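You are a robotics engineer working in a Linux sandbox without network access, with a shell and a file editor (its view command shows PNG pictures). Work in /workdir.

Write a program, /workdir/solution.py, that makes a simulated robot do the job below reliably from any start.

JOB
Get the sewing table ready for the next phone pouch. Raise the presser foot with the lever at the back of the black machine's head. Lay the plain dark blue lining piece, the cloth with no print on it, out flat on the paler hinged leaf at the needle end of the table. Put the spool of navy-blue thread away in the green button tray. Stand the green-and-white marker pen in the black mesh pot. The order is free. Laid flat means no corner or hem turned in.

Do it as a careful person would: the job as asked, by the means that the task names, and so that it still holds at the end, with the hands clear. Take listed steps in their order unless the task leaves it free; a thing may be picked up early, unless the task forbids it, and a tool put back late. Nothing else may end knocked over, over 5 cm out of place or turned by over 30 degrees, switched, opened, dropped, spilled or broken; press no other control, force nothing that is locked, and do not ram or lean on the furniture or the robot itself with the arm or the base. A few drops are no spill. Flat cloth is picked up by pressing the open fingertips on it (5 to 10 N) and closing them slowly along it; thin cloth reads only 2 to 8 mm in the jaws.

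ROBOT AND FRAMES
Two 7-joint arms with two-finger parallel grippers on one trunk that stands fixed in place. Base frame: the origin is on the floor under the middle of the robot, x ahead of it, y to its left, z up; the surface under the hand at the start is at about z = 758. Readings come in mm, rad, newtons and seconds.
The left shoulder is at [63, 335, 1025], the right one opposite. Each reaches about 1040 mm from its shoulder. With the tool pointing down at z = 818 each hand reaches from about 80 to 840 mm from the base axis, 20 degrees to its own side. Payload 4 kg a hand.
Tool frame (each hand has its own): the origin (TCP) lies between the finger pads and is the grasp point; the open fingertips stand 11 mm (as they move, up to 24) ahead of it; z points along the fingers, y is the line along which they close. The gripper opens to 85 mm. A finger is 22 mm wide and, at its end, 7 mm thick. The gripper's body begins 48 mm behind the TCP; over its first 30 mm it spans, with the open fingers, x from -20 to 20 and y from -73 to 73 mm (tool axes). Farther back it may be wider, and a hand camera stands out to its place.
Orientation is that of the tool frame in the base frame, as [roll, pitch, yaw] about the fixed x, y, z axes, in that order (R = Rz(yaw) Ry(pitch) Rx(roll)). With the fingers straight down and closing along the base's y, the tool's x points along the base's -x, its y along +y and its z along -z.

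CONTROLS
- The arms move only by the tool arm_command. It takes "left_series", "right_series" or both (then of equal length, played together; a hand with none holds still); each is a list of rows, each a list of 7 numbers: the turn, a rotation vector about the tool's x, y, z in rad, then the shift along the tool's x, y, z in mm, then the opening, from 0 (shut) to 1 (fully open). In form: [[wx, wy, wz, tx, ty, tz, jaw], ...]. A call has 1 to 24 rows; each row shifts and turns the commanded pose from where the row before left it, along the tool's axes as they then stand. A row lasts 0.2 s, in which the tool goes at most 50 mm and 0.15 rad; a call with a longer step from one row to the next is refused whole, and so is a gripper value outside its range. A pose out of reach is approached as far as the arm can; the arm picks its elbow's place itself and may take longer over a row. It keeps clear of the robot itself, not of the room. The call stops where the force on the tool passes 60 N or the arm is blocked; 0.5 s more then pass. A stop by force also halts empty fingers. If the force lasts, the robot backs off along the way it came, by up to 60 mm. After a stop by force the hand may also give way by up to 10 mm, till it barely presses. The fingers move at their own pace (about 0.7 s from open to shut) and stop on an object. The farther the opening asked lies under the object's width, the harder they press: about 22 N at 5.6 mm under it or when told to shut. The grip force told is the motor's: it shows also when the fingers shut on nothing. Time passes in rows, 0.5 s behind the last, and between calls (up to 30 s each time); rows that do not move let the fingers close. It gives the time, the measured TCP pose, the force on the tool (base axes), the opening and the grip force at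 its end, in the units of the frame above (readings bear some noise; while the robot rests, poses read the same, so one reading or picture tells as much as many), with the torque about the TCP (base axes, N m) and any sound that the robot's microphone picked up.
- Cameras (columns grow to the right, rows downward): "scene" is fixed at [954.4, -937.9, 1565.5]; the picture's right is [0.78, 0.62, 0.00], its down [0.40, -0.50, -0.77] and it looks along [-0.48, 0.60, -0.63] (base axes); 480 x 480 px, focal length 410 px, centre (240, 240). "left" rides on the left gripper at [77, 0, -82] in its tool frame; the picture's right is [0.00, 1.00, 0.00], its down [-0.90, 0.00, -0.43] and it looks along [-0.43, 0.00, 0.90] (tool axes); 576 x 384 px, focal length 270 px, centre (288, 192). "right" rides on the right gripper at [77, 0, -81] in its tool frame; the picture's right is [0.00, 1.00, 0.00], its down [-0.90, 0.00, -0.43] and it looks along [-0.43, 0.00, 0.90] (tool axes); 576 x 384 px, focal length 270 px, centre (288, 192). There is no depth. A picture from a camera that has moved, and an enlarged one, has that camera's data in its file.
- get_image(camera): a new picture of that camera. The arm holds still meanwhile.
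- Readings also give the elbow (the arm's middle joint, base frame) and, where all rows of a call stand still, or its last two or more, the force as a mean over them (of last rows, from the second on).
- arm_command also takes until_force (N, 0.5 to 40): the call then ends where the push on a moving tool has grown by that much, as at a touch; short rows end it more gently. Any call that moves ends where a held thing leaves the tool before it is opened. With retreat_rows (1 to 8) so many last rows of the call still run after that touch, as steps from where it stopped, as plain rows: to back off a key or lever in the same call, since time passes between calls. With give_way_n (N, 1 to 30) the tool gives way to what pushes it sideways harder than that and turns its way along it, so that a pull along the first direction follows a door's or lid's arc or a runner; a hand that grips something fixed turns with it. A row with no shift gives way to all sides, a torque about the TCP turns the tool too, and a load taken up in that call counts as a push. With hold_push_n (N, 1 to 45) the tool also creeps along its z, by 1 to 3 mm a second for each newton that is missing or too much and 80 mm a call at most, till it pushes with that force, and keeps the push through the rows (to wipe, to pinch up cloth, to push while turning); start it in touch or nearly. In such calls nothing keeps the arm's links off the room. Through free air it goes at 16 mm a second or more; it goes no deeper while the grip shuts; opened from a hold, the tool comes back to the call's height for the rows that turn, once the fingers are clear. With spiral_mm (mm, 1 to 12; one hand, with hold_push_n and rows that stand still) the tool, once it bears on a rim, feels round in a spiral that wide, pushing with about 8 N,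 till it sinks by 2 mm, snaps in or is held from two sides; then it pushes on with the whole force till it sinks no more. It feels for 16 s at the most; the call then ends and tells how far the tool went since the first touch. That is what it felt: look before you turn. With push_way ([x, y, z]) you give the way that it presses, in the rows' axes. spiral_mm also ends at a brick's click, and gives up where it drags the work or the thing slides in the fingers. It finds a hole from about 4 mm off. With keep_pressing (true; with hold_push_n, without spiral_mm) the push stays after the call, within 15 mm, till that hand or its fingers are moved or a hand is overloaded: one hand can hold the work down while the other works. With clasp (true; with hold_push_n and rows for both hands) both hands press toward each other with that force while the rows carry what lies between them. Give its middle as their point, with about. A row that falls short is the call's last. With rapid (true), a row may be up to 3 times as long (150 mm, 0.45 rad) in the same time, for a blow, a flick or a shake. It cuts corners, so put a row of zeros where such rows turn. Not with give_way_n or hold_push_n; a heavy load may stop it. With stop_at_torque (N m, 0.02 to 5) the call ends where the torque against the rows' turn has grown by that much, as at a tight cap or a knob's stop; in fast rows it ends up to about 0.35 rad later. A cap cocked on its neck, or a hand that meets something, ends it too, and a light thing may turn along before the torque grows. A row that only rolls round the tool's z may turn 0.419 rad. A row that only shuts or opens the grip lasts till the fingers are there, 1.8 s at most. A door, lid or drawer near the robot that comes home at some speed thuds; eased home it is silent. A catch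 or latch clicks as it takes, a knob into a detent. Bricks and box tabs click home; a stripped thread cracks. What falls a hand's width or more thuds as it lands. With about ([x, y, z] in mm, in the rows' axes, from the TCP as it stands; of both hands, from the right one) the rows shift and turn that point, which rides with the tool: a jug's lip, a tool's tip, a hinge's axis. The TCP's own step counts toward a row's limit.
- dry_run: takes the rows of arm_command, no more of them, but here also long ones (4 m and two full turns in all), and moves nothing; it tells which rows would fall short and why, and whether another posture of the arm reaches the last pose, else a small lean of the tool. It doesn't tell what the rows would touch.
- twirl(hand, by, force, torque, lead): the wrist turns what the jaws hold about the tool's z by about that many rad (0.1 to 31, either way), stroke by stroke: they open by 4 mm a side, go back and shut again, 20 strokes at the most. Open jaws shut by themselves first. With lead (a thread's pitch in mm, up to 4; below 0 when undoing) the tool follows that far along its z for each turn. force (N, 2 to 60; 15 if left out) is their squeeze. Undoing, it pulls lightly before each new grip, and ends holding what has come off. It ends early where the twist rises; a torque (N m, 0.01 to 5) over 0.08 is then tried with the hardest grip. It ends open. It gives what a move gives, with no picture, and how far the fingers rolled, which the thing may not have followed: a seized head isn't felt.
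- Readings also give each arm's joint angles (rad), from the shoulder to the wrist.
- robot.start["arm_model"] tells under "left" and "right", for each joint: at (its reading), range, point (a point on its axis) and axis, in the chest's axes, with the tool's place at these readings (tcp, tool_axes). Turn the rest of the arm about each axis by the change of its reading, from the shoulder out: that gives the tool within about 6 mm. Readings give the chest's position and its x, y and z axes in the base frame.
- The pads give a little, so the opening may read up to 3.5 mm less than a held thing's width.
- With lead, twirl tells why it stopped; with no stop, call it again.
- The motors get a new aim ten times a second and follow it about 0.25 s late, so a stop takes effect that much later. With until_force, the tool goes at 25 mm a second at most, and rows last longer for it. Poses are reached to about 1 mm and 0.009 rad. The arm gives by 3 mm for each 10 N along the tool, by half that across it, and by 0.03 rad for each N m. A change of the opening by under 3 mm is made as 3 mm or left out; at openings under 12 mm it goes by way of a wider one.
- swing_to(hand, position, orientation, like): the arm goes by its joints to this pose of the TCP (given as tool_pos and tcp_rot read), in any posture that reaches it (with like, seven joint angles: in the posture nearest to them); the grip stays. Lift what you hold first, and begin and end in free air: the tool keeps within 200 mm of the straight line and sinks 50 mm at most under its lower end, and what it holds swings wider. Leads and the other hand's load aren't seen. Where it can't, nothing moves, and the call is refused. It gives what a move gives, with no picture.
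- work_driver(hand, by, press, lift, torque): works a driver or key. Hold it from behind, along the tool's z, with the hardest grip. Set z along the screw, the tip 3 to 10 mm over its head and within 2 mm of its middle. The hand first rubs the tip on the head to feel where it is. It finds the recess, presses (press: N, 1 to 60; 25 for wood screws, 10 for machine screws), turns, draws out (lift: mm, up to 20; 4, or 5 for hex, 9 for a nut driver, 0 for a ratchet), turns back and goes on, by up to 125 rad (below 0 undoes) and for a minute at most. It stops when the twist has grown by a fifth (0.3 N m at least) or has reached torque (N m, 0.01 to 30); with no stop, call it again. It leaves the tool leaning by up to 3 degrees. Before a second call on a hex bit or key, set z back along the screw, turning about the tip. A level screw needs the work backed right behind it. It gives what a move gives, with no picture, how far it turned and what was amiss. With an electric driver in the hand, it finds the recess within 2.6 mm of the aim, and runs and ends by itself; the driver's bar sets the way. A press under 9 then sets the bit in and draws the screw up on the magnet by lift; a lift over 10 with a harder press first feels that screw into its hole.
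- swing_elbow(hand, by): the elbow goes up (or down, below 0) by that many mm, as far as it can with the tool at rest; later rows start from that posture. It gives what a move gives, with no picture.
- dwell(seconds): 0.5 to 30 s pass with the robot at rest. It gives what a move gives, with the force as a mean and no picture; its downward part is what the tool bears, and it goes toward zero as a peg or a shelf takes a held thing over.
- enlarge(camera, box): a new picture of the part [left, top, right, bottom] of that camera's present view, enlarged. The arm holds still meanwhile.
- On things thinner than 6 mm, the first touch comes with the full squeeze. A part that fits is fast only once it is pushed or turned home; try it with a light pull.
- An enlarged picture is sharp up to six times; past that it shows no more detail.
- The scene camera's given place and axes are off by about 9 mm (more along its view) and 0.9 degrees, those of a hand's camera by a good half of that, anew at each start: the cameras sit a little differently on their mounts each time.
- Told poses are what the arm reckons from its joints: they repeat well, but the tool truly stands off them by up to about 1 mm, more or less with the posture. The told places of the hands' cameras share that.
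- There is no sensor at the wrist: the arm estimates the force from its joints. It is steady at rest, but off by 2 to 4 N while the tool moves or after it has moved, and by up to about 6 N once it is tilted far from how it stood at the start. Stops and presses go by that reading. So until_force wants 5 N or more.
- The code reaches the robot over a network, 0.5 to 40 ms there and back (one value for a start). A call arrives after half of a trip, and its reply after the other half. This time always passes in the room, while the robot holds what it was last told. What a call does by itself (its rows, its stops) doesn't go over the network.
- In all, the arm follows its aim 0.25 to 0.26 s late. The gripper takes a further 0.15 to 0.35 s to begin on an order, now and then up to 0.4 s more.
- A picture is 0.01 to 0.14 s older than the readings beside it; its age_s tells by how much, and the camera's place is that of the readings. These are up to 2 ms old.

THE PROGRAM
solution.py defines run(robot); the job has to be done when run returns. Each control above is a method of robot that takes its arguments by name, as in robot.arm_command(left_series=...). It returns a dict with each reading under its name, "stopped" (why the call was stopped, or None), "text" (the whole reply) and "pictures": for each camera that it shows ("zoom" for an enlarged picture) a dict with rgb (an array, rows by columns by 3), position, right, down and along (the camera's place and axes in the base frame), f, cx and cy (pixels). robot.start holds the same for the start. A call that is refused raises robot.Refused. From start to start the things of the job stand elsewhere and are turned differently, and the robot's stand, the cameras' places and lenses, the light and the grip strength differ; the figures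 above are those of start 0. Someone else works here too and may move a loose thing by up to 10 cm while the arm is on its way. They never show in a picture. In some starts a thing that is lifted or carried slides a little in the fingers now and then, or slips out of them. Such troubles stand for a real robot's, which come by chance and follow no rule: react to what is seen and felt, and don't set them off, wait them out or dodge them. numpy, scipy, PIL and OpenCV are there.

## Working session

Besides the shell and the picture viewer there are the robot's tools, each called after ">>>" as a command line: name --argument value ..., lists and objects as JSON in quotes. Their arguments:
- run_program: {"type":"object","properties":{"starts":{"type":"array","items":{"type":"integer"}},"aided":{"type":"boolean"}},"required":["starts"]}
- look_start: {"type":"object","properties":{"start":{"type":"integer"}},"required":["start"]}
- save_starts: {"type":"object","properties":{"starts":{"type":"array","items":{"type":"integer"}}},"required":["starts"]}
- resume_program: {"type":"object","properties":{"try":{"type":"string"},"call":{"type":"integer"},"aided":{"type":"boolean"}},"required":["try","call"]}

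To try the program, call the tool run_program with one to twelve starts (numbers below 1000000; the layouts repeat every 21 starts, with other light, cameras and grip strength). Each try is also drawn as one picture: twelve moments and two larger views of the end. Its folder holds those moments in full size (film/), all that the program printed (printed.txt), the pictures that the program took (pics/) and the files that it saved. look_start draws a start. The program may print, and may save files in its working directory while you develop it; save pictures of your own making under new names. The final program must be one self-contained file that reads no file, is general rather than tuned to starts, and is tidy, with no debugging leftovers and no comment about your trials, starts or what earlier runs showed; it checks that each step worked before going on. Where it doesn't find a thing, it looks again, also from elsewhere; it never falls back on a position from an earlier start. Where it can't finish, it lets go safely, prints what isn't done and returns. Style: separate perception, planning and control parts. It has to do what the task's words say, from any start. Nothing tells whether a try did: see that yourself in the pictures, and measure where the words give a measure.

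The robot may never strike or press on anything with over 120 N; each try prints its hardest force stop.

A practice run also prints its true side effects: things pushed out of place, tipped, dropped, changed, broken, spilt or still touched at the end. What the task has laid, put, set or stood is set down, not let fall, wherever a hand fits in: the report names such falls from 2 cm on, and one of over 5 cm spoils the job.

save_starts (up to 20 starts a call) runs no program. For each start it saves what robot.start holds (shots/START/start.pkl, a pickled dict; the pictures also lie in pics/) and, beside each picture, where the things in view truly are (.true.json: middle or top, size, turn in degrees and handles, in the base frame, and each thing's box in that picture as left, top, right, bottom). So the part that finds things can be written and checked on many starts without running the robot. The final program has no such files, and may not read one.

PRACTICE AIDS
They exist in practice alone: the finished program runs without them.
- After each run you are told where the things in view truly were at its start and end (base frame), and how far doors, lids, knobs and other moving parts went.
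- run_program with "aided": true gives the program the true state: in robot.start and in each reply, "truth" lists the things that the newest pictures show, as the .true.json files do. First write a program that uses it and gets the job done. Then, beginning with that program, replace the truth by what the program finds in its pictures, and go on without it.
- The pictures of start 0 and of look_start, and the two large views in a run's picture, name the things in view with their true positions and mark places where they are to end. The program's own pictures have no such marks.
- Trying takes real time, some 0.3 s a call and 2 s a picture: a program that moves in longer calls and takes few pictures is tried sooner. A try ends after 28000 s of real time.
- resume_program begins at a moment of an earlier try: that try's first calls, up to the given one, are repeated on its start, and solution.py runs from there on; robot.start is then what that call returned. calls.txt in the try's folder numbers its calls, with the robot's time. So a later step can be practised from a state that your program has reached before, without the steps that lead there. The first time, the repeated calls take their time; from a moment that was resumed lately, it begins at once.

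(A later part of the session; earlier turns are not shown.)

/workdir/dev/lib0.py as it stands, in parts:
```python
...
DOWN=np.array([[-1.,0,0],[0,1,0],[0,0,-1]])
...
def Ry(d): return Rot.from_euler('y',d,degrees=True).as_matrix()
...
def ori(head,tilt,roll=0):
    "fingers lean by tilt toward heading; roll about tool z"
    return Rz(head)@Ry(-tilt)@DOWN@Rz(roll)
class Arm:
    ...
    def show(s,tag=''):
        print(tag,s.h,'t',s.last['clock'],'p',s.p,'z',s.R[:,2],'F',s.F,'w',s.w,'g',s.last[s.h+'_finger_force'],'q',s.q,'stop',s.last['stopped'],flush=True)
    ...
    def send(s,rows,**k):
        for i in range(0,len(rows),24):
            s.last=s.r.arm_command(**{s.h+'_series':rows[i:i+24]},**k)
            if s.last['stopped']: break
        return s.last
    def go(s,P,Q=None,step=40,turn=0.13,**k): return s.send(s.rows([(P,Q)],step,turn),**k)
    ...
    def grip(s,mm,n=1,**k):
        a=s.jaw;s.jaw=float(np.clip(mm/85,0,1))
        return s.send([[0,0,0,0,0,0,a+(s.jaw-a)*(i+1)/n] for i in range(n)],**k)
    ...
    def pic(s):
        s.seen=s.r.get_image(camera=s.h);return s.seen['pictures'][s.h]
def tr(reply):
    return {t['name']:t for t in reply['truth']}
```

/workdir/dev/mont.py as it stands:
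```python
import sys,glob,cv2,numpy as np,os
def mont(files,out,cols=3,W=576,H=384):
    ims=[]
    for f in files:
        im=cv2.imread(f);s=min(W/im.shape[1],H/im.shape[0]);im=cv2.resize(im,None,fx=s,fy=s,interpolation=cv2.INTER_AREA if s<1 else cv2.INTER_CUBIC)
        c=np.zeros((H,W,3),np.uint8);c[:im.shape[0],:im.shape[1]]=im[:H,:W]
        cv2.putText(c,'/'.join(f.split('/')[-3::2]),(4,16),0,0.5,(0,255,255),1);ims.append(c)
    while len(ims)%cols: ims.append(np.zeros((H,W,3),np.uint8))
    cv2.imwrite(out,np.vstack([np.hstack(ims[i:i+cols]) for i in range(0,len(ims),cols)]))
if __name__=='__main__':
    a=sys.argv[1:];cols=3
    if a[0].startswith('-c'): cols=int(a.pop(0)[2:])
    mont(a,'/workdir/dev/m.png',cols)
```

View /workdir/dev/m.png

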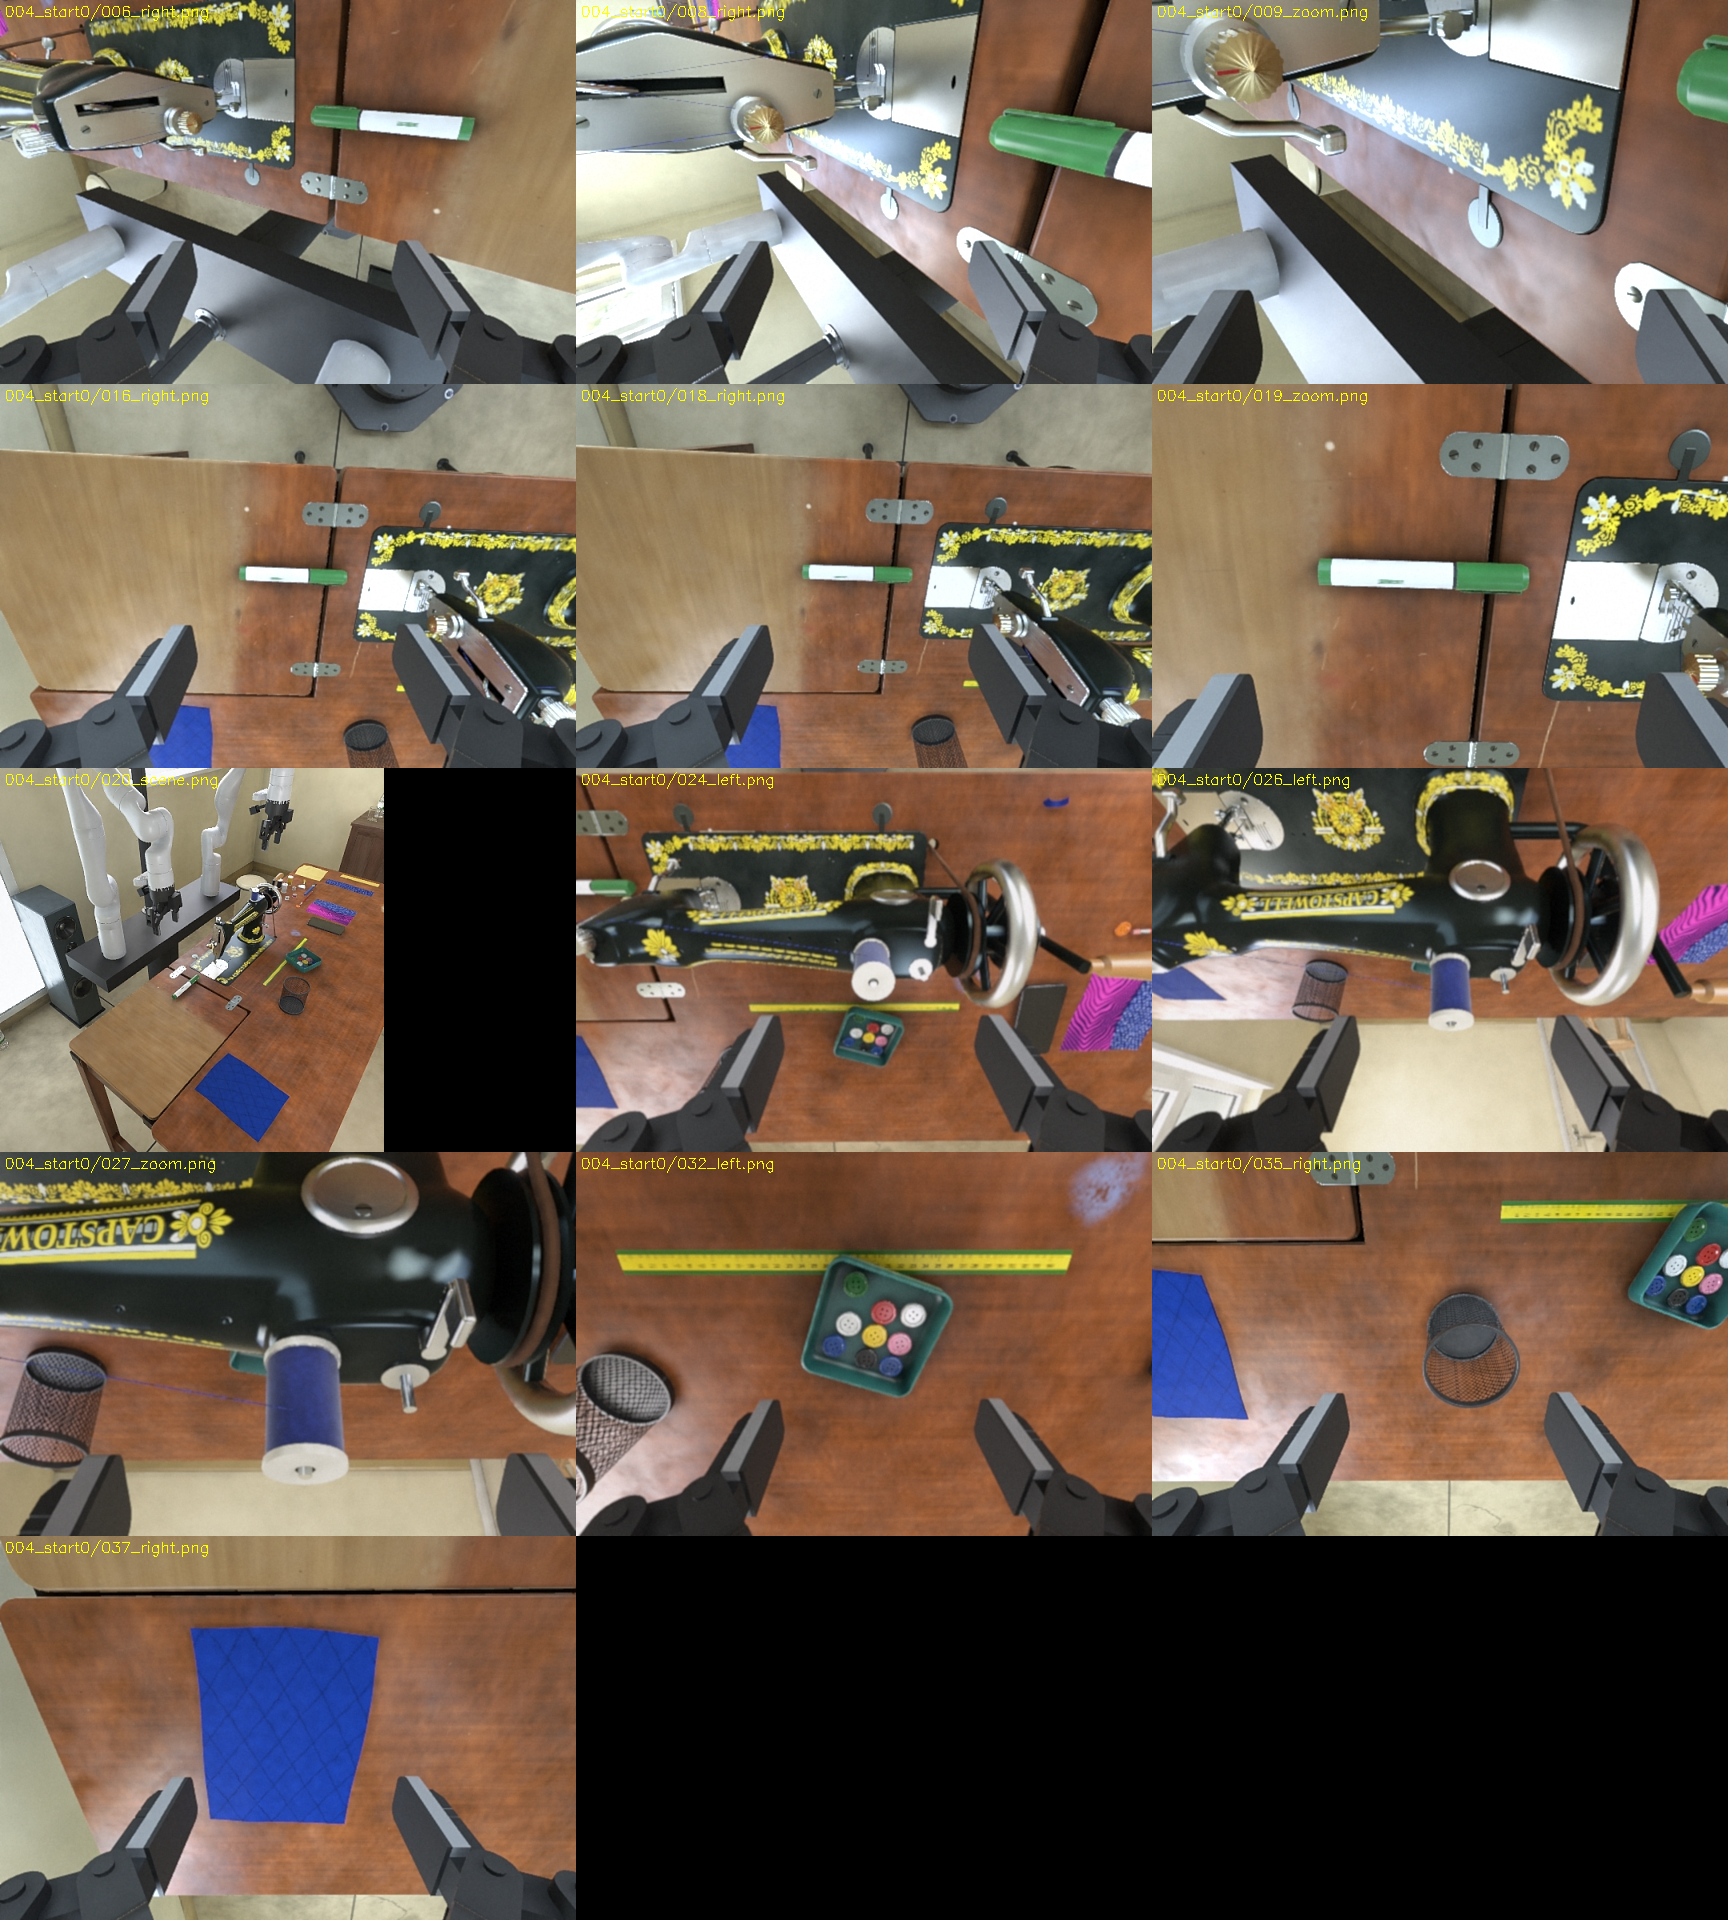

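```bash
cd /workdir/dev; cat > e2.py <<'E'
def run(robot):
    L,R=Arm(robot,'left'),Arm(robot,'right')
    T=tr(robot.start);lv=T['presser foot lever'];piv=np.array(lv['pivot']);h=np.array(lv['handles'][0])
    R.go([400,-550,1150]);R.show()
    O=ori(0,25)
    L.go(h+[-70,0,250],DOWN);L.show()
    L.go(h-O[:,2]*90,O);L.show();L.pic()
    L.grip(45)
    L.go(h-O[:,2]*45,O);L.show();p=L.pic()
    robot.enlarge(camera='left',box=[190,90,390,290])
    L.go(h-O[:,2]*5,O,step=10,until_force=8);L.show();L.pic()
    robot.enlarge(camera='left',box=[190,120,390,320])
    L.grip(0,4);L.grip(0);L.show();L.pic()
    off=L.p-h
    for a in range(5,86,5):
        r=L.go(piv+Ry(a)@(h-piv)+off,O,step=5);L.show(a);print(tr(r).get('presser foot lever',{}).get('now'),[l for l in r['text'].split('\n') if 'sound' in l or 'hear' in l])
    L.pic();print(tr(L.seen).get('presser foot lever'))
    L.grip(45);L.show();L.pic();print(tr(L.seen).get('presser foot lever'))
    L.go(L.p-O[:,2]*60,O);L.pic();print(tr(L.seen).get('presser foot lever'),tr(L.seen).get('presser foot'))
    robot.enlarge(camera='left',box=[190,90,390,290])
E
cat lib0.py e2.py > ../solution.py
```

```text
(no output)
```

>>> run_program --starts '[0]' --aided true

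```text
start 0: the program ran to its end; ended at 29 s after 37 calls; force stops 0; side effects: none; picture: runs/005_start0/film.png
truly, at the start (base frame, mm): presser foot lever middle [399.0, -147.0, 839.0], turned to -0.0 degrees (shut 0.0, open 80.0); quilted lining piece middle [788.0, -528.0, 759.0], its own corners [[884.0, -609.0, 758.0], [892.0, -461.0, 758.0], [694.0, -450.0, 759.0], [687.0, -598.0, 759.0]], 100% lying open; table leaf top top [480.0, -550.0, 758.0], turned 90.0 degrees; navy thread spool middle [450.0, 68.0, 968.0], turned 90.0 degrees; button tray middle [689.0, 69.0, 771.0], turned 161.0 degrees; marker pen middle [430.0, -320.0, 767.0], turned 90.0 degrees; pen pot middle [755.0, -168.0, 807.0], turned -149.0 degrees; winder spindle middle [462.0, 108.0, 950.0], turned to 0.0 degrees (shut 0.0, open 360.0); bobbin winder lever middle [419.0, 112.0, 954.0], turned to 0.0 degrees (shut 0.0, open 50.0); foot pressure screw middle [433.0, -146.0, 956.0], turned to 0.0 degrees (shut -180.0, open 180.0); hand wheel middle [450.0, 169.0, 903.0], turned to -0.0 degrees (shut 0.0, open 360.0); hand crank middle [450.0, 248.0, 956.0], turned to -0.0 degrees (shut 0.0, open 360.0); thread take-up lever middle [450.0, -163.0, 920.0], slid to -0.0 (shut -35.0, open 12.0); needle bar middle [446.0, -149.0, 865.0], slid to 7.7 (shut -3.0, open 29.0); thread tension dial middle [431.0, -172.0, 861.0], turned to 0.0 degrees (shut -120.0, open 120.0); presser foot middle [434.0, -150.0, 816.0], slid to -0.0 (shut 0.0, open 10.0)
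truly, at the end (base frame, mm): presser foot lever middle [380.0, -147.0, 882.0], turned to 80.0 degrees (shut 0.0, open 80.0); quilted lining piece middle [788.0, -528.0, 759.0], its own corners [[884.0, -609.0, 758.0], [892.0, -461.0, 758.0], [694.0, -450.0, 759.0], [687.0, -598.0, 759.0]], 100% lying open; table leaf top top [480.0, -550.0, 758.0], turned 90.0 degrees; navy thread spool middle [450.0, 68.0, 968.0], turned 90.0 degrees; button tray middle [689.0, 69.0, 771.0], turned 161.0 degrees; marker pen middle [430.0, -320.0, 767.0], turned 90.0 degrees; pen pot middle [755.0, -168.0, 807.0], turned -149.0 degrees; foot pressure screw middle [433.0, -146.0, 956.0], turned to 0.0 degrees (shut -180.0, open 180.0); thread take-up lever middle [450.0, -163.0, 920.0], slid to -0.0 (shut -35.0, open 12.0); thread tension dial middle [431.0, -172.0, 861.0], turned to 0.0 degrees (shut -120.0, open 120.0); needle bar middle [446.0, -149.0, 865.0], slid to 7.7 (shut -3.0, open 29.0); presser foot middle [434.0, -150.0, 824.0], slid to 8.3 (shut 0.0, open 10.0); feed dog middle [444.0, -149.0, 757.0], slid to 0.0 (shut -4.0, open 4.0); slide plate middle [450.0, -194.0, 759.0], slid to 0.0 (shut 0.0, open 52.0); hand wheel middle [450.0, 169.0, 903.0], turned to -0.0 degrees (shut 0.0, open 360.0); hand crank middle [450.0, 248.0, 956.0], turned to -0.0 degrees (shut 0.0, open 360.0)
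truly, parts that move: presser foot lever turns from 0 (shut) to 80 (open) degrees: -0 at the start, -0 to 80 on the way, 80 at the end; winder spindle turns from 0 (shut) to 360 (open) degrees: 0 at the start, 0 to 0 on the way, 0 at the end; bobbin winder lever turns from 0 (shut) to 50 (open) degrees: 0 at the start, 0 to 0 on the way, 0 at the end; foot pressure screw turns from -180 (shut) to 180 (open) degrees: 0 at the start, 0 to 0 on the way, 0 at the end; hand wheel turns from 0 (shut) to 360 (open) degrees: -0 at the start, -0 to -0 on the way, -0 at the end; hand crank turns from 0 (shut) to 360 (open) degrees: -0 at the start, -0 to -0 on the way, -0 at the end; thread take-up lever slides from -35 (shut) to 12 (open) mm: -0 at the start, -0 to -0 on the way, -0 at the end; needle bar slides from -3 (shut) to 29 (open) mm: 7.7 at the start, 7.7 to 7.7 on the way, 7.7 at the end
38.0 []
45 left t 20.6 p [ 362.2 -147.1  858.8] z [ 0.422 -0.001 -0.906] F [-5.6 -2.4 -9.4] w 11.6 g 22.1 q [ 1.211  0.7   -0.017  1.592  0.611  0.791  1.496] stop None
43.2 []
50 left t 21.3 p [ 360.9 -147.   862.6] z [ 0.421  0.001 -0.907] F [-9.2 -1.3 -9.3] w 11.6 g 21.8 q [ 1.211  0.693 -0.021  1.588  0.604  0.801  1.497] stop None
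47.9 []
55 left t 22.2 p [ 359.9 -147.   867.5] z [ 0.415  0.002 -0.91 ] F [-11.9  -0.8  -9.3] w 11.6 g 21.6 q [ 1.203  0.686 -0.031  1.58   0.593  0.819  1.515] stop None
53.2 []
60 left t 23.1 p [ 359.5 -147.   873.9] z [ 0.426 -0.005 -0.905] F [-15.4   2.   -5.8] w 11.6 g 21.2 q [ 1.211  0.674 -0.026  1.588  0.606  0.817  1.51 ] stop None
59.7 []
65 left t 23.8 p [ 360.2 -147.   878.4] z [ 0.42   0.    -0.908] F [-18.4   3.4  -3.5] w 11.6 g 21.5 q [ 1.203  0.67  -0.037  1.573  0.592  0.838  1.525] stop None
64.7 []
70 left t 24.5 p [ 360.8 -147.   881.7] z [ 0.424  0.003 -0.906] F [-21.6   5.1  -0.5] w 11.6 g 21.2 q [ 1.206  0.667 -0.033  1.567  0.593  0.848  1.524] stop None
68.9 []
75 left t 25.2 p [ 362.4 -147.1  887.5] z [ 0.423 -0.002 -0.906] F [-20.3   4.5   2.6] w 11.6 g 21.6 q [ 1.197  0.658 -0.04   1.564  0.588  0.853  1.536] stop None
75.5 []
80 left t 25.9 p [ 364.2 -147.2  891.4] z [ 0.424 -0.004 -0.906] F [-19.3   3.1   1.7] w 11.6 g 22.1 q [ 1.194  0.651 -0.04   1.56   0.586  0.859  1.539] stop None
80.0 []
85 left t 26.6 p [ 364.3 -147.2  891.4] z [ 0.424  0.002 -0.906] F [-19.1   3.2  -2.6] w 11.6 g 21.9 q [ 1.192  0.654 -0.044  1.555  0.586  0.867  1.548] stop None
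80.0 []
{'name': 'presser foot lever', 'centre': [380.0, -147.0, 882.0], 'handles': [[366.0, -147.0, 886.0]], 'moves': 'turns', 'axis': [0.0, 1.0, 0.0], 'pivot': [415.0, -147.0, 872.0], 'now': 80.0, 'shut_open': [0.0, 80.0]}
 left t 28.4 p [ 364.3 -147.2  891.4] z [ 0.424  0.    -0.906] F [ 1.1  0.  -1.3] w 45.2 g 0.0 q [ 1.192  0.654 -0.045  1.555  0.59   0.867  1.546] stop None
{'name': 'presser foot lever', 'centre': [380.0, -147.0, 882.0], 'handles': [[366.0, -147.0, 886.0]], 'moves': 'turns', 'axis': [0.0, 1.0, 0.0], 'pivot': [415.0, -147.0, 872.0], 'now': 80.0, 'shut_open': [0.0, 80.0]}
{'name': 'presser foot lever', 'centre': [380.0, -147.0, 882.0], 'handles': [[366.0, -147.0, 886.0]], 'moves': 'turns', 'axis': [0.0, 1.0, 0.0], 'pivot': [415.0, -147.0, 872.0], 'now': 80.0, 'shut_open': [0.0, 80.0]} {'name': 'presser foot', 'centre': [434.0, -150.0, 824.0], 'moves': 'slides', 'axis': [0.0, 0.0, 1.0], 'now': 8.3, 'shut_open': [0.0, 10.0]}
```

```bash
cd /workdir/dev; head -30 ../runs/005_start0/printed.txt | cut -c1-170; python3 mont.py $(ls ../runs/005_start0/pics/*.png | tail -n +4)
```

```text
 right t 0.9 p [ 400.1 -550.5 1149.5] z [-0.001  0.004 -1.   ] F [1.9 1.4 0.2] w 85.2 g 0.0 q [-0.079  0.244  0.691  1.29  -0.157  1.663 -2.4  ] stop None
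 left t 3.4 p [ 323.9 -147.2 1075.8] z [ 0.    -0.002 -1.   ] F [0.6 0.6 1. ] w 85.2 g 0.1 q [ 0.935  0.599 -0.274  0.953  0.154  1.606  1.981] stop None
 left t 5.0 p [ 354.5 -146.   908. ] z [ 0.422  0.    -0.906] F [1.4 1.2 0.5] w 85.2 g 0.1 q [ 1.199  0.623 -0.061  1.552  0.581  0.908  1.545] stop None
 left t 8.0 p [ 374.4 -148.   866.2] z [ 0.422  0.    -0.906] F [-0.1 -0.2  0. ] w 45.2 g 0.1 q [ 1.175  0.698 -0.044  1.564  0.616  0.815  1.52 ] stop None
 left t 10.1 p [ 390.5 -147.   830.2] z [ 0.422 -0.001 -0.906] F [ 0.4  0.2 -0.2] w 45.2 g 0.0 q [ 1.155  0.763 -0.026  1.573  0.649  0.737  1.499] stop None
 left t 13.6 p [ 390.5 -147.   830.2] z [ 0.423 -0.001 -0.906] F [-0.5  0.6 -0.1] w 11.6 g 21.8 q [ 1.155  0.763 -0.026  1.574  0.649  0.735  1.499] stop None
5 left t 14.3 p [ 388.8 -147.3  831.3] z [ 0.42   0.002 -0.908] F [ 4.7 -0.6 -2.8] w 11.6 g 22.0 q [ 1.157  0.763 -0.028  1.571  0.644  0.742  1.496] stop None
2.1 []
10 left t 15.2 p [ 382.8 -147.1  834.6] z [ 0.42   0.    -0.908] F [ 4.6 -3.7 -4.1] w 11.6 g 21.7 q [ 1.182  0.752 -0.003  1.58   0.618  0.74   1.506] stop None
9.3 []
15 left t 16.0 p [ 378.9 -147.1  836.9] z [ 0.426  0.001 -0.905] F [ 4.2 -2.  -4. ] w 11.6 g 21.6 q [1.197 0.745 0.003 1.588 0.625 0.74  1.491] stop None
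14.0 []
20 left t 16.7 p [ 375.3 -147.2  840.1] z [ 0.42  -0.004 -0.907] F [ 4.1 -3.1 -6.1] w 11.6 g 22.0 q [ 1.194  0.735 -0.007  1.593  0.621  0.744  1.499] stop None
19.3 []
25 left t 17.4 p [ 372.1 -147.2  843.4] z [ 0.42   0.003 -0.908] F [ 2.7 -2.5 -5.8] w 11.6 g 21.7 q [ 1.199  0.731 -0.009  1.587  0.616  0.763  1.497] stop None
24.0 []
30 left t 18.1 p [ 369.6 -147.1  846.3] z [ 0.418  0.004 -0.909] F [ 1.3 -0.6 -8.5] w 11.6 g 21.9 q [ 1.201  0.726 -0.012  1.587  0.613  0.771  1.501] stop None
27.8 []
35 left t 19.0 p [ 366.1 -147.2  850.9] z [ 0.424 -0.003 -0.906] F [-1.  -2.9 -8.6] w 11.6 g 21.9 q [ 1.211  0.714 -0.009  1.599  0.62   0.768  1.489] stop None
34.0 []
40 left t 19.7 p [ 364.3 -146.9  854.2] z [ 0.424 -0.    -0.906] F [-2.3 -2.7 -8.8] w 11.6 g 22.5 q [ 1.213  0.707 -0.012  1.595  0.616  0.778  1.491] stop None
38.0 []
45 left t 20.6 p [ 362.2 -147.1  858.8] z [ 0.422 -0.001 -0.906] F [-5.6 -2.4 -9.4] w 11.6 g 22.1 q [ 1.211  0.7   -0.017  1.592  0.611  0.791  1.496] stop None
43.2 []
50 left t 21.3 p [ 360.9 -147.   862.6] z [ 0.421  0.001 -0.907] F [-9.2 -1.3 -9.3] w 11.6 g 21.8 q [ 1.211  0.693 -0.021  1.588  0.604  0.801  1.497] stop None
47.9 []
55 left t 22.2 p [ 359.9 -147.   867.5] z [ 0.415  0.002 -0.91 ] F [-11.9  -0.8  -9.3] w 11.6 g 21.6 q [ 1.203  0.686 -0.031  1.58   0.593  0.819  1.515] stop None
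53.2 []
60 left t 23.1 p [ 359.5 -147.   873.9] z [ 0.426 -0.005 -0.905] F [-15.4   2.   -5.8] w 11.6 g 21.2 q [ 1.211  0.674 -0.026  1.588  0.606  0.817  1.51 ] stop None
59.7 []
```

View /workdir/dev/m.png

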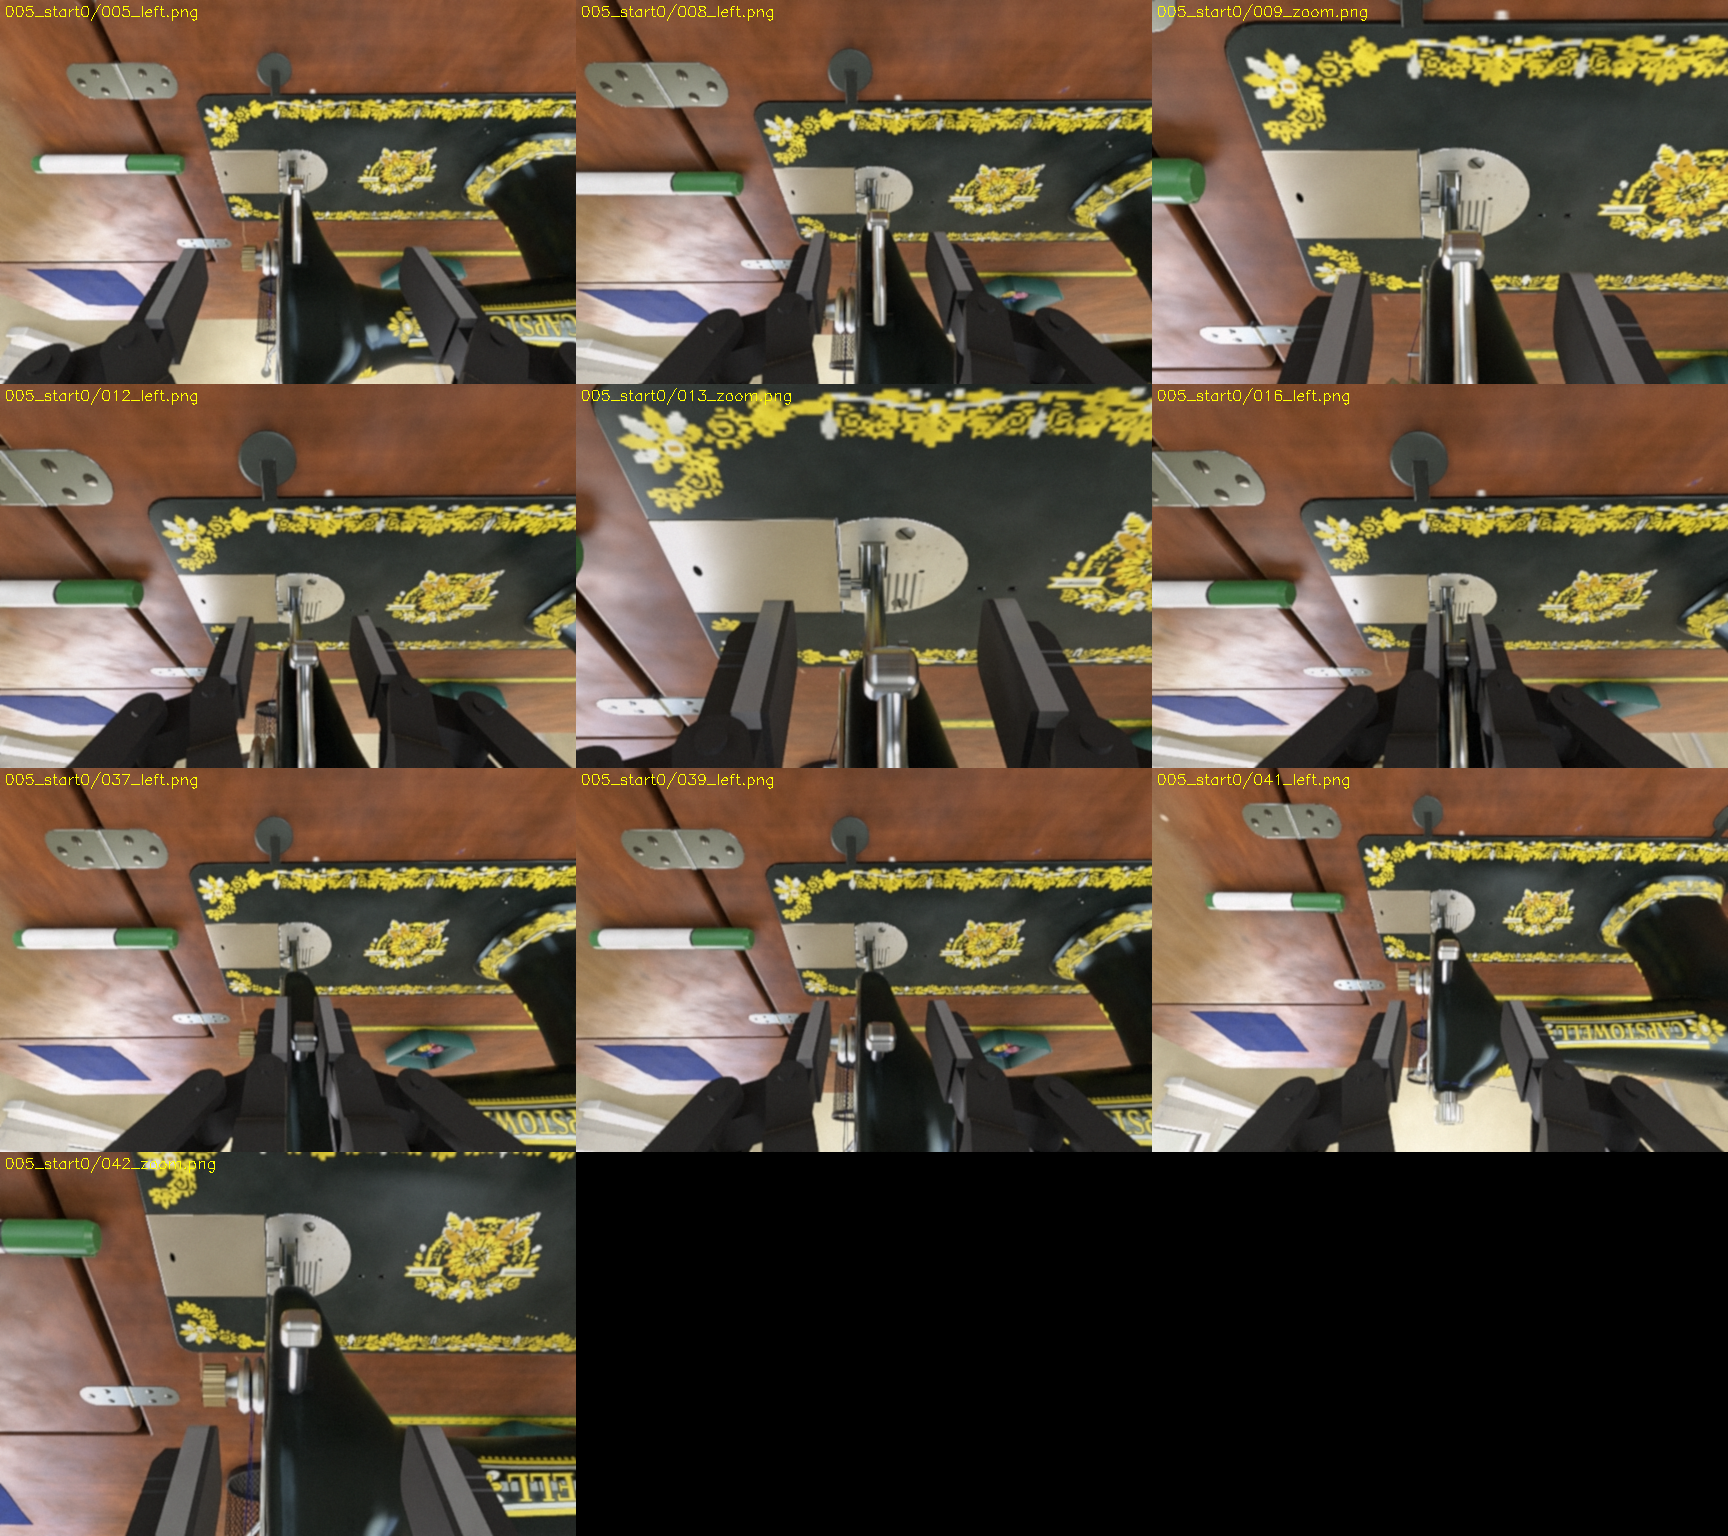

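```bash
cd /workdir/dev; cat > e3.py <<'E'
def cloth(R,robot,tag):
    r=robot.get_image(camera='scene');c=tr(r).get('quilted lining piece');print(tag,c and {k:c[k] for k in ('own_corners','top_z','lies_open')})
def run(robot):
    L,R=Arm(robot,'left'),Arm(robot,'right')
    T=tr(robot.start);C=np.array(T['quilted lining piece']['corners']);leaf=np.array(T['table leaf top']['top']);cen=np.array(T['quilted lining piece']['centre'])
    mode=0 if cen[0]>830 else 1
    e=(C[0]+C[3])/2;g=e+[22,0,0]
    O=ori(0,25)
    R.go([500,-550,1100],DOWN);R.show()
    R.go(g+[0,0,100],O);R.show();R.pic()
    R.grip(50 if mode==0 else 70)
    R.go(g+[-8,0,35],O);R.show()
    R.go(g+[-8,0,5],O,step=3,until_force=5);R.show();R.pic()
    d=leaf-cen;d[2]=0
    if mode==0:
        a=R.jaw;R.jaw=0
        R.send([[0,0,0,0,0,0,a*(1-(i+1)/12)] for i in range(12)]+[[0]*7]*2,hold_push_n=7,push_way=[float(x) for x in R.R.T@[0,0,-1]]);R.show();R.pic();cloth(R,robot,'pinched')
        R.go(R.p+[0,0,15],O,step=5);R.show();R.pic();cloth(R,robot,'lift')
        R.go(R.p+d/2,O,step=12);R.show();R.pic();cloth(R,robot,'half')
        R.go(R.p+d/2,O,step=12);R.show();R.pic();cloth(R,robot,'there')
        R.go(R.p+[0,0,-25],O,step=3,until_force=5);R.show();R.pic()
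        R.jaw=50/85
        R.send([[0,0,0,0,0,0,R.jaw*(i+1)/12] for i in range(12)],hold_push_n=3,push_way=[float(x) for x in R.R.T@[0,0,-1]]);R.show();R.pic();cloth(R,robot,'open')
    else:
        for k in range(4):
            R.go(R.p+d/4,O,step=8,hold_push_n=5,push_way=[float(x) for x in R.R.T@[0,0,-1]]);R.show();R.pic();cloth(R,robot,'slide')
    R.go(R.p+[0,0,30],O,step=8);R.go(R.p+[60,0,150],DOWN);R.show();R.pic();cloth(R,robot,'end')
E
cat lib0.py e3.py > ../solution.py
```

```text
(no output)
```

>>> run_program --starts '[3,0]' --aided true

```text
start 3: the program ran to its end; ended at 34 s after 28 calls; force stops 0; side effects: none; picture: runs/006_start3/film.png
truly, at the start (base frame, mm): presser foot lever middle [449.0, -197.0, 839.0], turned to -0.0 degrees (shut 0.0, open 80.0); quilted lining piece middle [838.0, -578.0, 759.0], its own corners [[934.0, -659.0, 758.0], [942.0, -511.0, 758.0], [744.0, -500.0, 759.0], [737.0, -648.0, 759.0]], 100% lying open; table leaf top top [530.0, -600.0, 758.0], turned 90.0 degrees; navy thread spool middle [500.0, 18.0, 968.0], turned 90.0 degrees; button tray middle [826.0, 82.0, 771.0], turned 163.0 degrees; marker pen middle [480.0, -370.0, 767.0], turned 90.0 degrees; pen pot middle [880.0, -411.0, 807.0], turned -90.0 degrees; bobbin winder lever middle [469.0, 62.0, 954.0], turned to 0.0 degrees (shut 0.0, open 50.0); winder spindle middle [512.0, 58.0, 950.0], turned to 0.0 degrees (shut 0.0, open 360.0); foot pressure screw middle [483.0, -196.0, 956.0], turned to 0.0 degrees (shut -180.0, open 180.0); thread take-up lever middle [500.0, -213.0, 920.0], slid to -0.0 (shut -35.0, open 12.0); hand wheel middle [500.0, 119.0, 903.0], turned to -0.0 degrees (shut 0.0, open 360.0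); hand crank middle [500.0, 198.0, 956.0], turned to -0.0 degrees (shut 0.0, open 360.0); needle bar middle [496.0, -199.0, 865.0], slid to 7.7 (shut -3.0, open 29.0); thread tension dial middle [481.0, -222.0, 861.0], turned to 0.0 degrees (shut -120.0, open 120.0); presser foot middle [484.0, -200.0, 816.0], slid to -0.0 (shut 0.0, open 10.0)
truly, at the end (base frame, mm): presser foot lever middle [449.0, -197.0, 839.0], turned to -0.0 degrees (shut 0.0, open 80.0); quilted lining piece middle [526.0, -594.0, 762.0], its own corners [[626.0, -670.0, 758.0], [625.0, -521.0, 758.0], [428.0, -528.0, 759.0], [428.0, -663.0, 759.0]], 100% lying open; table leaf top top [530.0, -600.0, 758.0], turned 90.0 degrees; navy thread spool middle [500.0, 18.0, 968.0], turned 90.0 degrees; button tray middle [826.0, 82.0, 771.0], turned 163.0 degrees; marker pen middle [480.0, -370.0, 767.0], turned 90.0 degrees; pen pot middle [880.0, -411.0, 807.0], turned -90.0 degrees; bobbin winder lever middle [469.0, 62.0, 954.0], turned to 0.0 degrees (shut 0.0, open 50.0); table leaf middle [529.0, -551.0, 749.0], turned to -0.0 degrees (shut 0.0, open 119.0); winder spindle middle [512.0, 58.0, 950.0], turned to 0.0 degrees (shut 0.0, open 360.0); foot pressure screw middle [483.0, -196.0, 956.0], turned to 0.0 degrees (shut -180.0, open 180.0); hand wheel middle [500.0, 119.0, 903.0], turned to -0.0 degrees (shut 0.0, open 360.0); hand crank middle [500.0, 198.0, 956.0], turned to -0.0 degrees (shut 0.0, open 360.0); thread tension dial middle [481.0, -222.0, 861.0], turned to 0.0 degrees (shut -120.0, open 120.0); presser foot middle [484.0, -200.0, 816.0], slid to -0.0 (shut 0.0, open 10.0); slide plate middle [500.0, -244.0, 759.0], slid to 0.0 (shut 0.0, open 52.0)
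truly, parts that move: presser foot lever turns from 0 (shut) to 80 (open) degrees: -0 at the start, -0 to -0 on the way, -0 at the end; bobbin winder lever turns from 0 (shut) to 50 (open) degrees: 0 at the start, 0 to 0 on the way, 0 at the end; winder spindle turns from 0 (shut) to 360 (open) degrees: 0 at the start, 0 to 0 on the way, 0 at the end; foot pressure screw turns from -180 (shut) to 180 (open) degrees: 0 at the start, 0 to 0 on the way, 0 at the end; thread take-up lever slides from -35 (shut) to 12 (open) mm: -0 at the start, -0 to -0 on the way, -0 at the end; hand wheel turns from 0 (shut) to 360 (open) degrees: -0 at the start, -0 to -0 on the way, -0 at the end; hand crank turns from 0 (shut) to 360 (open) degrees: -0 at the start, -0 to -0 on the way, -0 at the end; needle bar slides from -3 (shut) to 29 (open) mm: 7.7 at the start, 7.7 to 7.7 on the way, 7.7 at the end
right t 7.5 p [ 754.6 -573.9  782.5] z [ 0.422 -0.001 -0.906] F [-0.1  1.   1.7] w 50.3 g 0.2 q [-0.185  1.052  0.485  1.183 -0.925  0.726 -2.143] stop stopped in row 6 (right hand): the force on the tool changed by as much as was asked; the commanded pose now lies on the row's line, as far along as the tool got
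 right t 13.4 p [ 756.  -574.8  785.1] z [ 0.429 -0.008 -0.903] F [-0.7  0.4  7.1] w 1.9 g 42.9 q [-0.183  1.049  0.485  1.189 -0.927  0.717 -2.147] stop None
pinched {'own_corners': [[927.0, -651.0, 758.0], [927.0, -502.0, 758.0], [738.0, -533.0, 759.0], [737.0, -623.0, 759.0]], 'top_z': 793.0, 'lies_open': 0.86}
 right t 14.6 p [ 754.7 -573.5  793.6] z [ 0.411  0.004 -0.911] F [0.  0.7 0.5] w 1.9 g 43.3 q [-0.18   1.044  0.503  1.162 -0.902  0.768 -2.176] stop None
lift {'own_corners': [[925.0, -650.0, 758.0], [925.0, -502.0, 758.0], [735.0, -534.0, 758.0], [736.0, -619.0, 759.0]], 'top_z': 799.0, 'lies_open': 0.84}
 right t 17.9 p [ 600.4 -584.5  792.8] z [ 0.421  0.    -0.907] F [0.5 0.1 1.3] w 1.9 g 42.8 q [-0.368  0.785  0.297  1.735 -1.08   0.489 -1.66 ] stop None
half {'own_corners': [[773.0, -658.0, 758.0], [770.0, -510.0, 758.0], [581.0, -546.0, 758.0], [582.0, -630.0, 759.0]], 'top_z': 798.0, 'lies_open': 0.83}
 right t 21.1 p [ 446.2 -595.   792.9] z [ 0.43   0.004 -0.903] F [1.5 0.  0.8] w 1.9 g 42.9 q [-0.749  0.634  0.087  2.126 -1.401  0.379 -1.   ] stop None
there {'own_corners': [[618.0, -669.0, 758.0], [617.0, -522.0, 758.0], [427.0, -555.0, 758.0], [428.0, -641.0, 759.0]], 'top_z': 799.0, 'lies_open': 0.83}
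 right t 22.6 p [ 447.  -594.9  785.8] z [ 0.422 -0.001 -0.906] F [-0.2 -0.4  2.8] w 1.9 g 42.3 q [-0.749  0.651  0.077  2.126 -1.436  0.358 -0.967] stop stopped in row 5 (right hand): the force on the tool changed by as much as was asked; the commanded pose now lies on the row's line, as far along as the tool got
 right t 30.7 p [ 446.6 -594.9  784.1] z [ 0.422 -0.001 -0.906] F [-1.   0.2  1.5] w 50.0 g 0.1 q [-0.75   0.654  0.075  2.128 -1.452  0.356 -0.951] stop None
open {'own_corners': [[626.0, -670.0, 758.0], [625.0, -521.0, 758.0], [428.0, -528.0, 759.0], [428.0, -663.0, 759.0]], 'top_z': 776.0, 'lies_open': 1.0}
 right t 34.2 p [ 506.4 -595.9  963.4] z [-0.004 -0.002 -1.   ] F [-0.5 -2.3  0.4] w 50.0 g 0.2 q [-0.061  0.667  0.864  1.379 -0.503  1.325 -2.206] stop None
end {'own_corners': [[626.0, -670.0, 758.0], [625.0, -521.0, 758.0], [428.0, -528.0, 759.0], [428.0, -663.0, 759.0]], 'top_z': 776.0, 'lies_open': 1.0}

start 0: the program ran to its end; ended at 22 s after 23 calls; force stops 0; side effects: none; picture: runs/006_start0/film.png
truly, at the start (base frame, mm): presser foot lever middle [399.0, -147.0, 839.0], turned to -0.0 degrees (shut 0.0, open 80.0); quilted lining piece middle [788.0, -528.0, 759.0], its own corners [[884.0, -609.0, 758.0], [892.0, -461.0, 758.0], [694.0, -450.0, 759.0], [687.0, -598.0, 759.0]], 100% lying open; table leaf top top [480.0, -550.0, 758.0], turned 90.0 degrees; navy thread spool middle [450.0, 68.0, 968.0], turned 90.0 degrees; button tray middle [689.0, 69.0, 771.0], turned 161.0 degrees; marker pen middle [430.0, -320.0, 767.0], turned 90.0 degrees; pen pot middle [755.0, -168.0, 807.0], turned -149.0 degrees; winder spindle middle [462.0, 108.0, 950.0], turned to 0.0 degrees (shut 0.0, open 360.0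); bobbin winder lever middle [419.0, 112.0, 954.0], turned to 0.0 degrees (shut 0.0, open 50.0); foot pressure screw middle [433.0, -146.0, 956.0], turned to 0.0 degrees (shut -180.0, open 180.0); hand wheel middle [450.0, 169.0, 903.0], turned to -0.0 degrees (shut 0.0, open 360.0); hand crank middle [450.0, 248.0, 956.0], turned to -0.0 degrees (shut 0.0, open 360.0); thread take-up lever middle [450.0, -163.0, 920.0], slid to -0.0 (shut -35.0, open 12.0); needle bar middle [446.0, -149.0, 865.0], slid to 7.7 (shut -3.0, open 29.0); thread tension dial middle [431.0, -172.0, 861.0], turned to 0.0 degrees (shut -120.0, open 120.0); presser foot middle [434.0, -150.0, 816.0], slid to -0.0 (shut 0.0, open 10.0)
truly, at the end (base frame, mm): presser foot lever middle [399.0, -147.0, 839.0], turned to -0.0 degrees (shut 0.0, open 80.0); quilted lining piece middle [481.0, -547.0, 759.0], its own corners [[578.0, -626.0, 758.0], [583.0, -477.0, 758.0], [386.0, -470.0, 759.0], [380.0, -618.0, 759.0]], 100% lying open; table leaf top top [480.0, -550.0, 758.0], turned 90.0 degrees; navy thread spool middle [450.0, 68.0, 968.0], turned 90.0 degrees; button tray middle [689.0, 69.0, 771.0], turned 161.0 degrees; marker pen middle [430.0, -320.0, 767.0], turned 90.0 degrees; pen pot middle [755.0, -168.0, 807.0], turned -149.0 degrees; winder spindle middle [462.0, 108.0, 950.0], turned to 0.0 degrees (shut 0.0, open 360.0); table leaf middle [479.0, -501.0, 749.0], turned to -0.0 degrees (shut 0.0, open 119.0); bobbin winder lever middle [419.0, 112.0, 954.0], turned to 0.0 degrees (shut 0.0, open 50.0); foot pressure screw middle [433.0, -146.0, 956.0], turned to 0.0 degrees (shut -180.0, open 180.0); hand wheel middle [450.0, 169.0, 903.0], turned to -0.0 degrees (shut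 0.0, open 360.0); hand crank middle [450.0, 248.0, 956.0], turned to -0.0 degrees (shut 0.0, open 360.0); needle bar middle [446.0, -149.0, 865.0], slid to 7.7 (shut -3.0, open 29.0); thread tension dial middle [431.0, -172.0, 861.0], turned to 0.0 degrees (shut -120.0, open 120.0); presser foot middle [434.0, -150.0, 816.0], slid to -0.0 (shut 0.0, open 10.0)
truly, parts that move: presser foot lever turns from 0 (shut) to 80 (open) degrees: -0 at the start, -0 to -0 on the way, -0 at the end; winder spindle turns from 0 (shut) to 360 (open) degrees: 0 at the start, 0 to 0 on the way, 0 at the end; bobbin winder lever turns from 0 (shut) to 50 (open) degrees: 0 at the start, 0 to 0 on the way, 0 at the end; foot pressure screw turns from -180 (shut) to 180 (open) degrees: 0 at the start, 0 to 0 on the way, 0 at the end; hand wheel turns from 0 (shut) to 360 (open) degrees: -0 at the start, -0 to -0 on the way, -0 at the end; hand crank turns from 0 (shut) to 360 (open) degrees: -0 at the start, -0 to -0 on the way, -0 at the end; thread take-up lever slides from -35 (shut) to 12 (open) mm: -0 at the start, -0 to -0 on the way, -0 at the end; needle bar slides from -3 (shut) to 29 (open) mm: 7.7 at the start, 7.7 to 7.7 on the way, 7.7 at the end
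 right t 1.3 p [ 499.5 -550.7 1099.6] z [-0.003  0.002 -1.   ] F [0.3 0.1 1.4] w 85.2 g 0.0 q [-0.11   0.473  0.641  1.138 -0.276  1.616 -2.456] stop None
 right t 3.8 p [ 713.1 -524.2  859.3] z [ 0.422 -0.005 -0.906] F [0.5 0.4 0.6] w 85.2 g 0.0 q [-0.138  0.812  0.396  1.401 -0.733  0.665 -2.269] stop None
 right t 6.2 p [ 704.9 -524.1  793.6] z [ 0.429  0.002 -0.903] F [0.4 0.3 0.7] w 70.4 g 0.2 q [-0.204  0.887  0.283  1.478 -0.829  0.504 -2.119] stop None
 right t 8.3 p [ 705.5 -523.8  778.9] z [ 0.421 -0.    -0.907] F [-0.1  0.   2. ] w 70.4 g 0.5 q [-0.204  0.915  0.278  1.473 -0.836  0.489 -2.112] stop stopped in row 8 (right hand): the force on the tool changed by as much as was asked; the commanded pose now lies on the row's line, as far along as the tool got
 right t 10.8 p [ 629.9 -529.2  778.6] z [ 0.427  0.001 -0.904] F [ 2.5 -0.4  4.8] w 70.8 g 0.5 q [-0.365  0.803  0.103  1.738 -0.929  0.316 -1.866] stop None
slide {'own_corners': [[812.0, -611.0, 758.0], [816.0, -462.0, 758.0], [619.0, -456.0, 759.0], [614.0, -605.0, 759.0]], 'top_z': 760.0, 'lies_open': 1.0}
 right t 13.3 p [ 551.5 -533.1  778.5] z [ 0.426  0.001 -0.905] F [3.1 1.3 6.9] w 70.8 g 0.6 q [-0.632  0.73  -0.162  1.969 -1.021  0.129 -1.613] stop None
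slide {'own_corners': [[734.0, -615.0, 758.0], [738.0, -466.0, 758.0], [540.0, -460.0, 759.0], [536.0, -609.0, 759.0]], 'top_z': 760.0, 'lies_open': 1.0}
 right t 15.8 p [ 473.9 -538.4  778.5] z [ 0.416 -0.002 -0.909] F [1.3 0.7 4.1] w 70.8 g 1.3 q [-0.977  0.723 -0.478  2.162 -0.986 -0.063 -1.491] stop None
slide {'own_corners': [[655.0, -621.0, 758.0], [660.0, -472.0, 758.0], [463.0, -465.0, 759.0], [458.0, -613.0, 759.0]], 'top_z': 760.0, 'lies_open': 1.0}
 right t 18.4 p [ 397.  -543.3  778.5] z [ 0.422  0.    -0.906] F [ 2.1 -0.3  5.7] w 70.8 g 1.1 q [-1.314  0.761 -0.705  2.337 -0.815 -0.199 -1.482] stop None
slide {'own_corners': [[579.0, -626.0, 758.0], [584.0, -477.0, 758.0], [386.0, -470.0, 759.0], [381.0, -618.0, 759.0]], 'top_z': 760.0, 'lies_open': 1.0}
 right t 22.4 p [ 455.9 -543.7  955.2] z [-0.    -0.002 -1.   ] F [0.8 0.2 2. ] w 70.0 g 0.0 q [-0.15   0.44   0.503  1.646 -0.229  1.114 -2.429] stop None
end {'own_corners': [[578.0, -626.0, 758.0], [583.0, -477.0, 758.0], [386.0, -470.0, 759.0], [380.0, -618.0, 759.0]], 'top_z': 761.0, 'lies_open': 1.0}
```

```bash
cd /workdir/dev; python3 mont.py -c4 $(ls ../runs/006_start3/pics/*.png | tail -n 12) $(ls ../runs/006_start0/pics/*.png | tail -n 4)
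```

```text
(no output)
```

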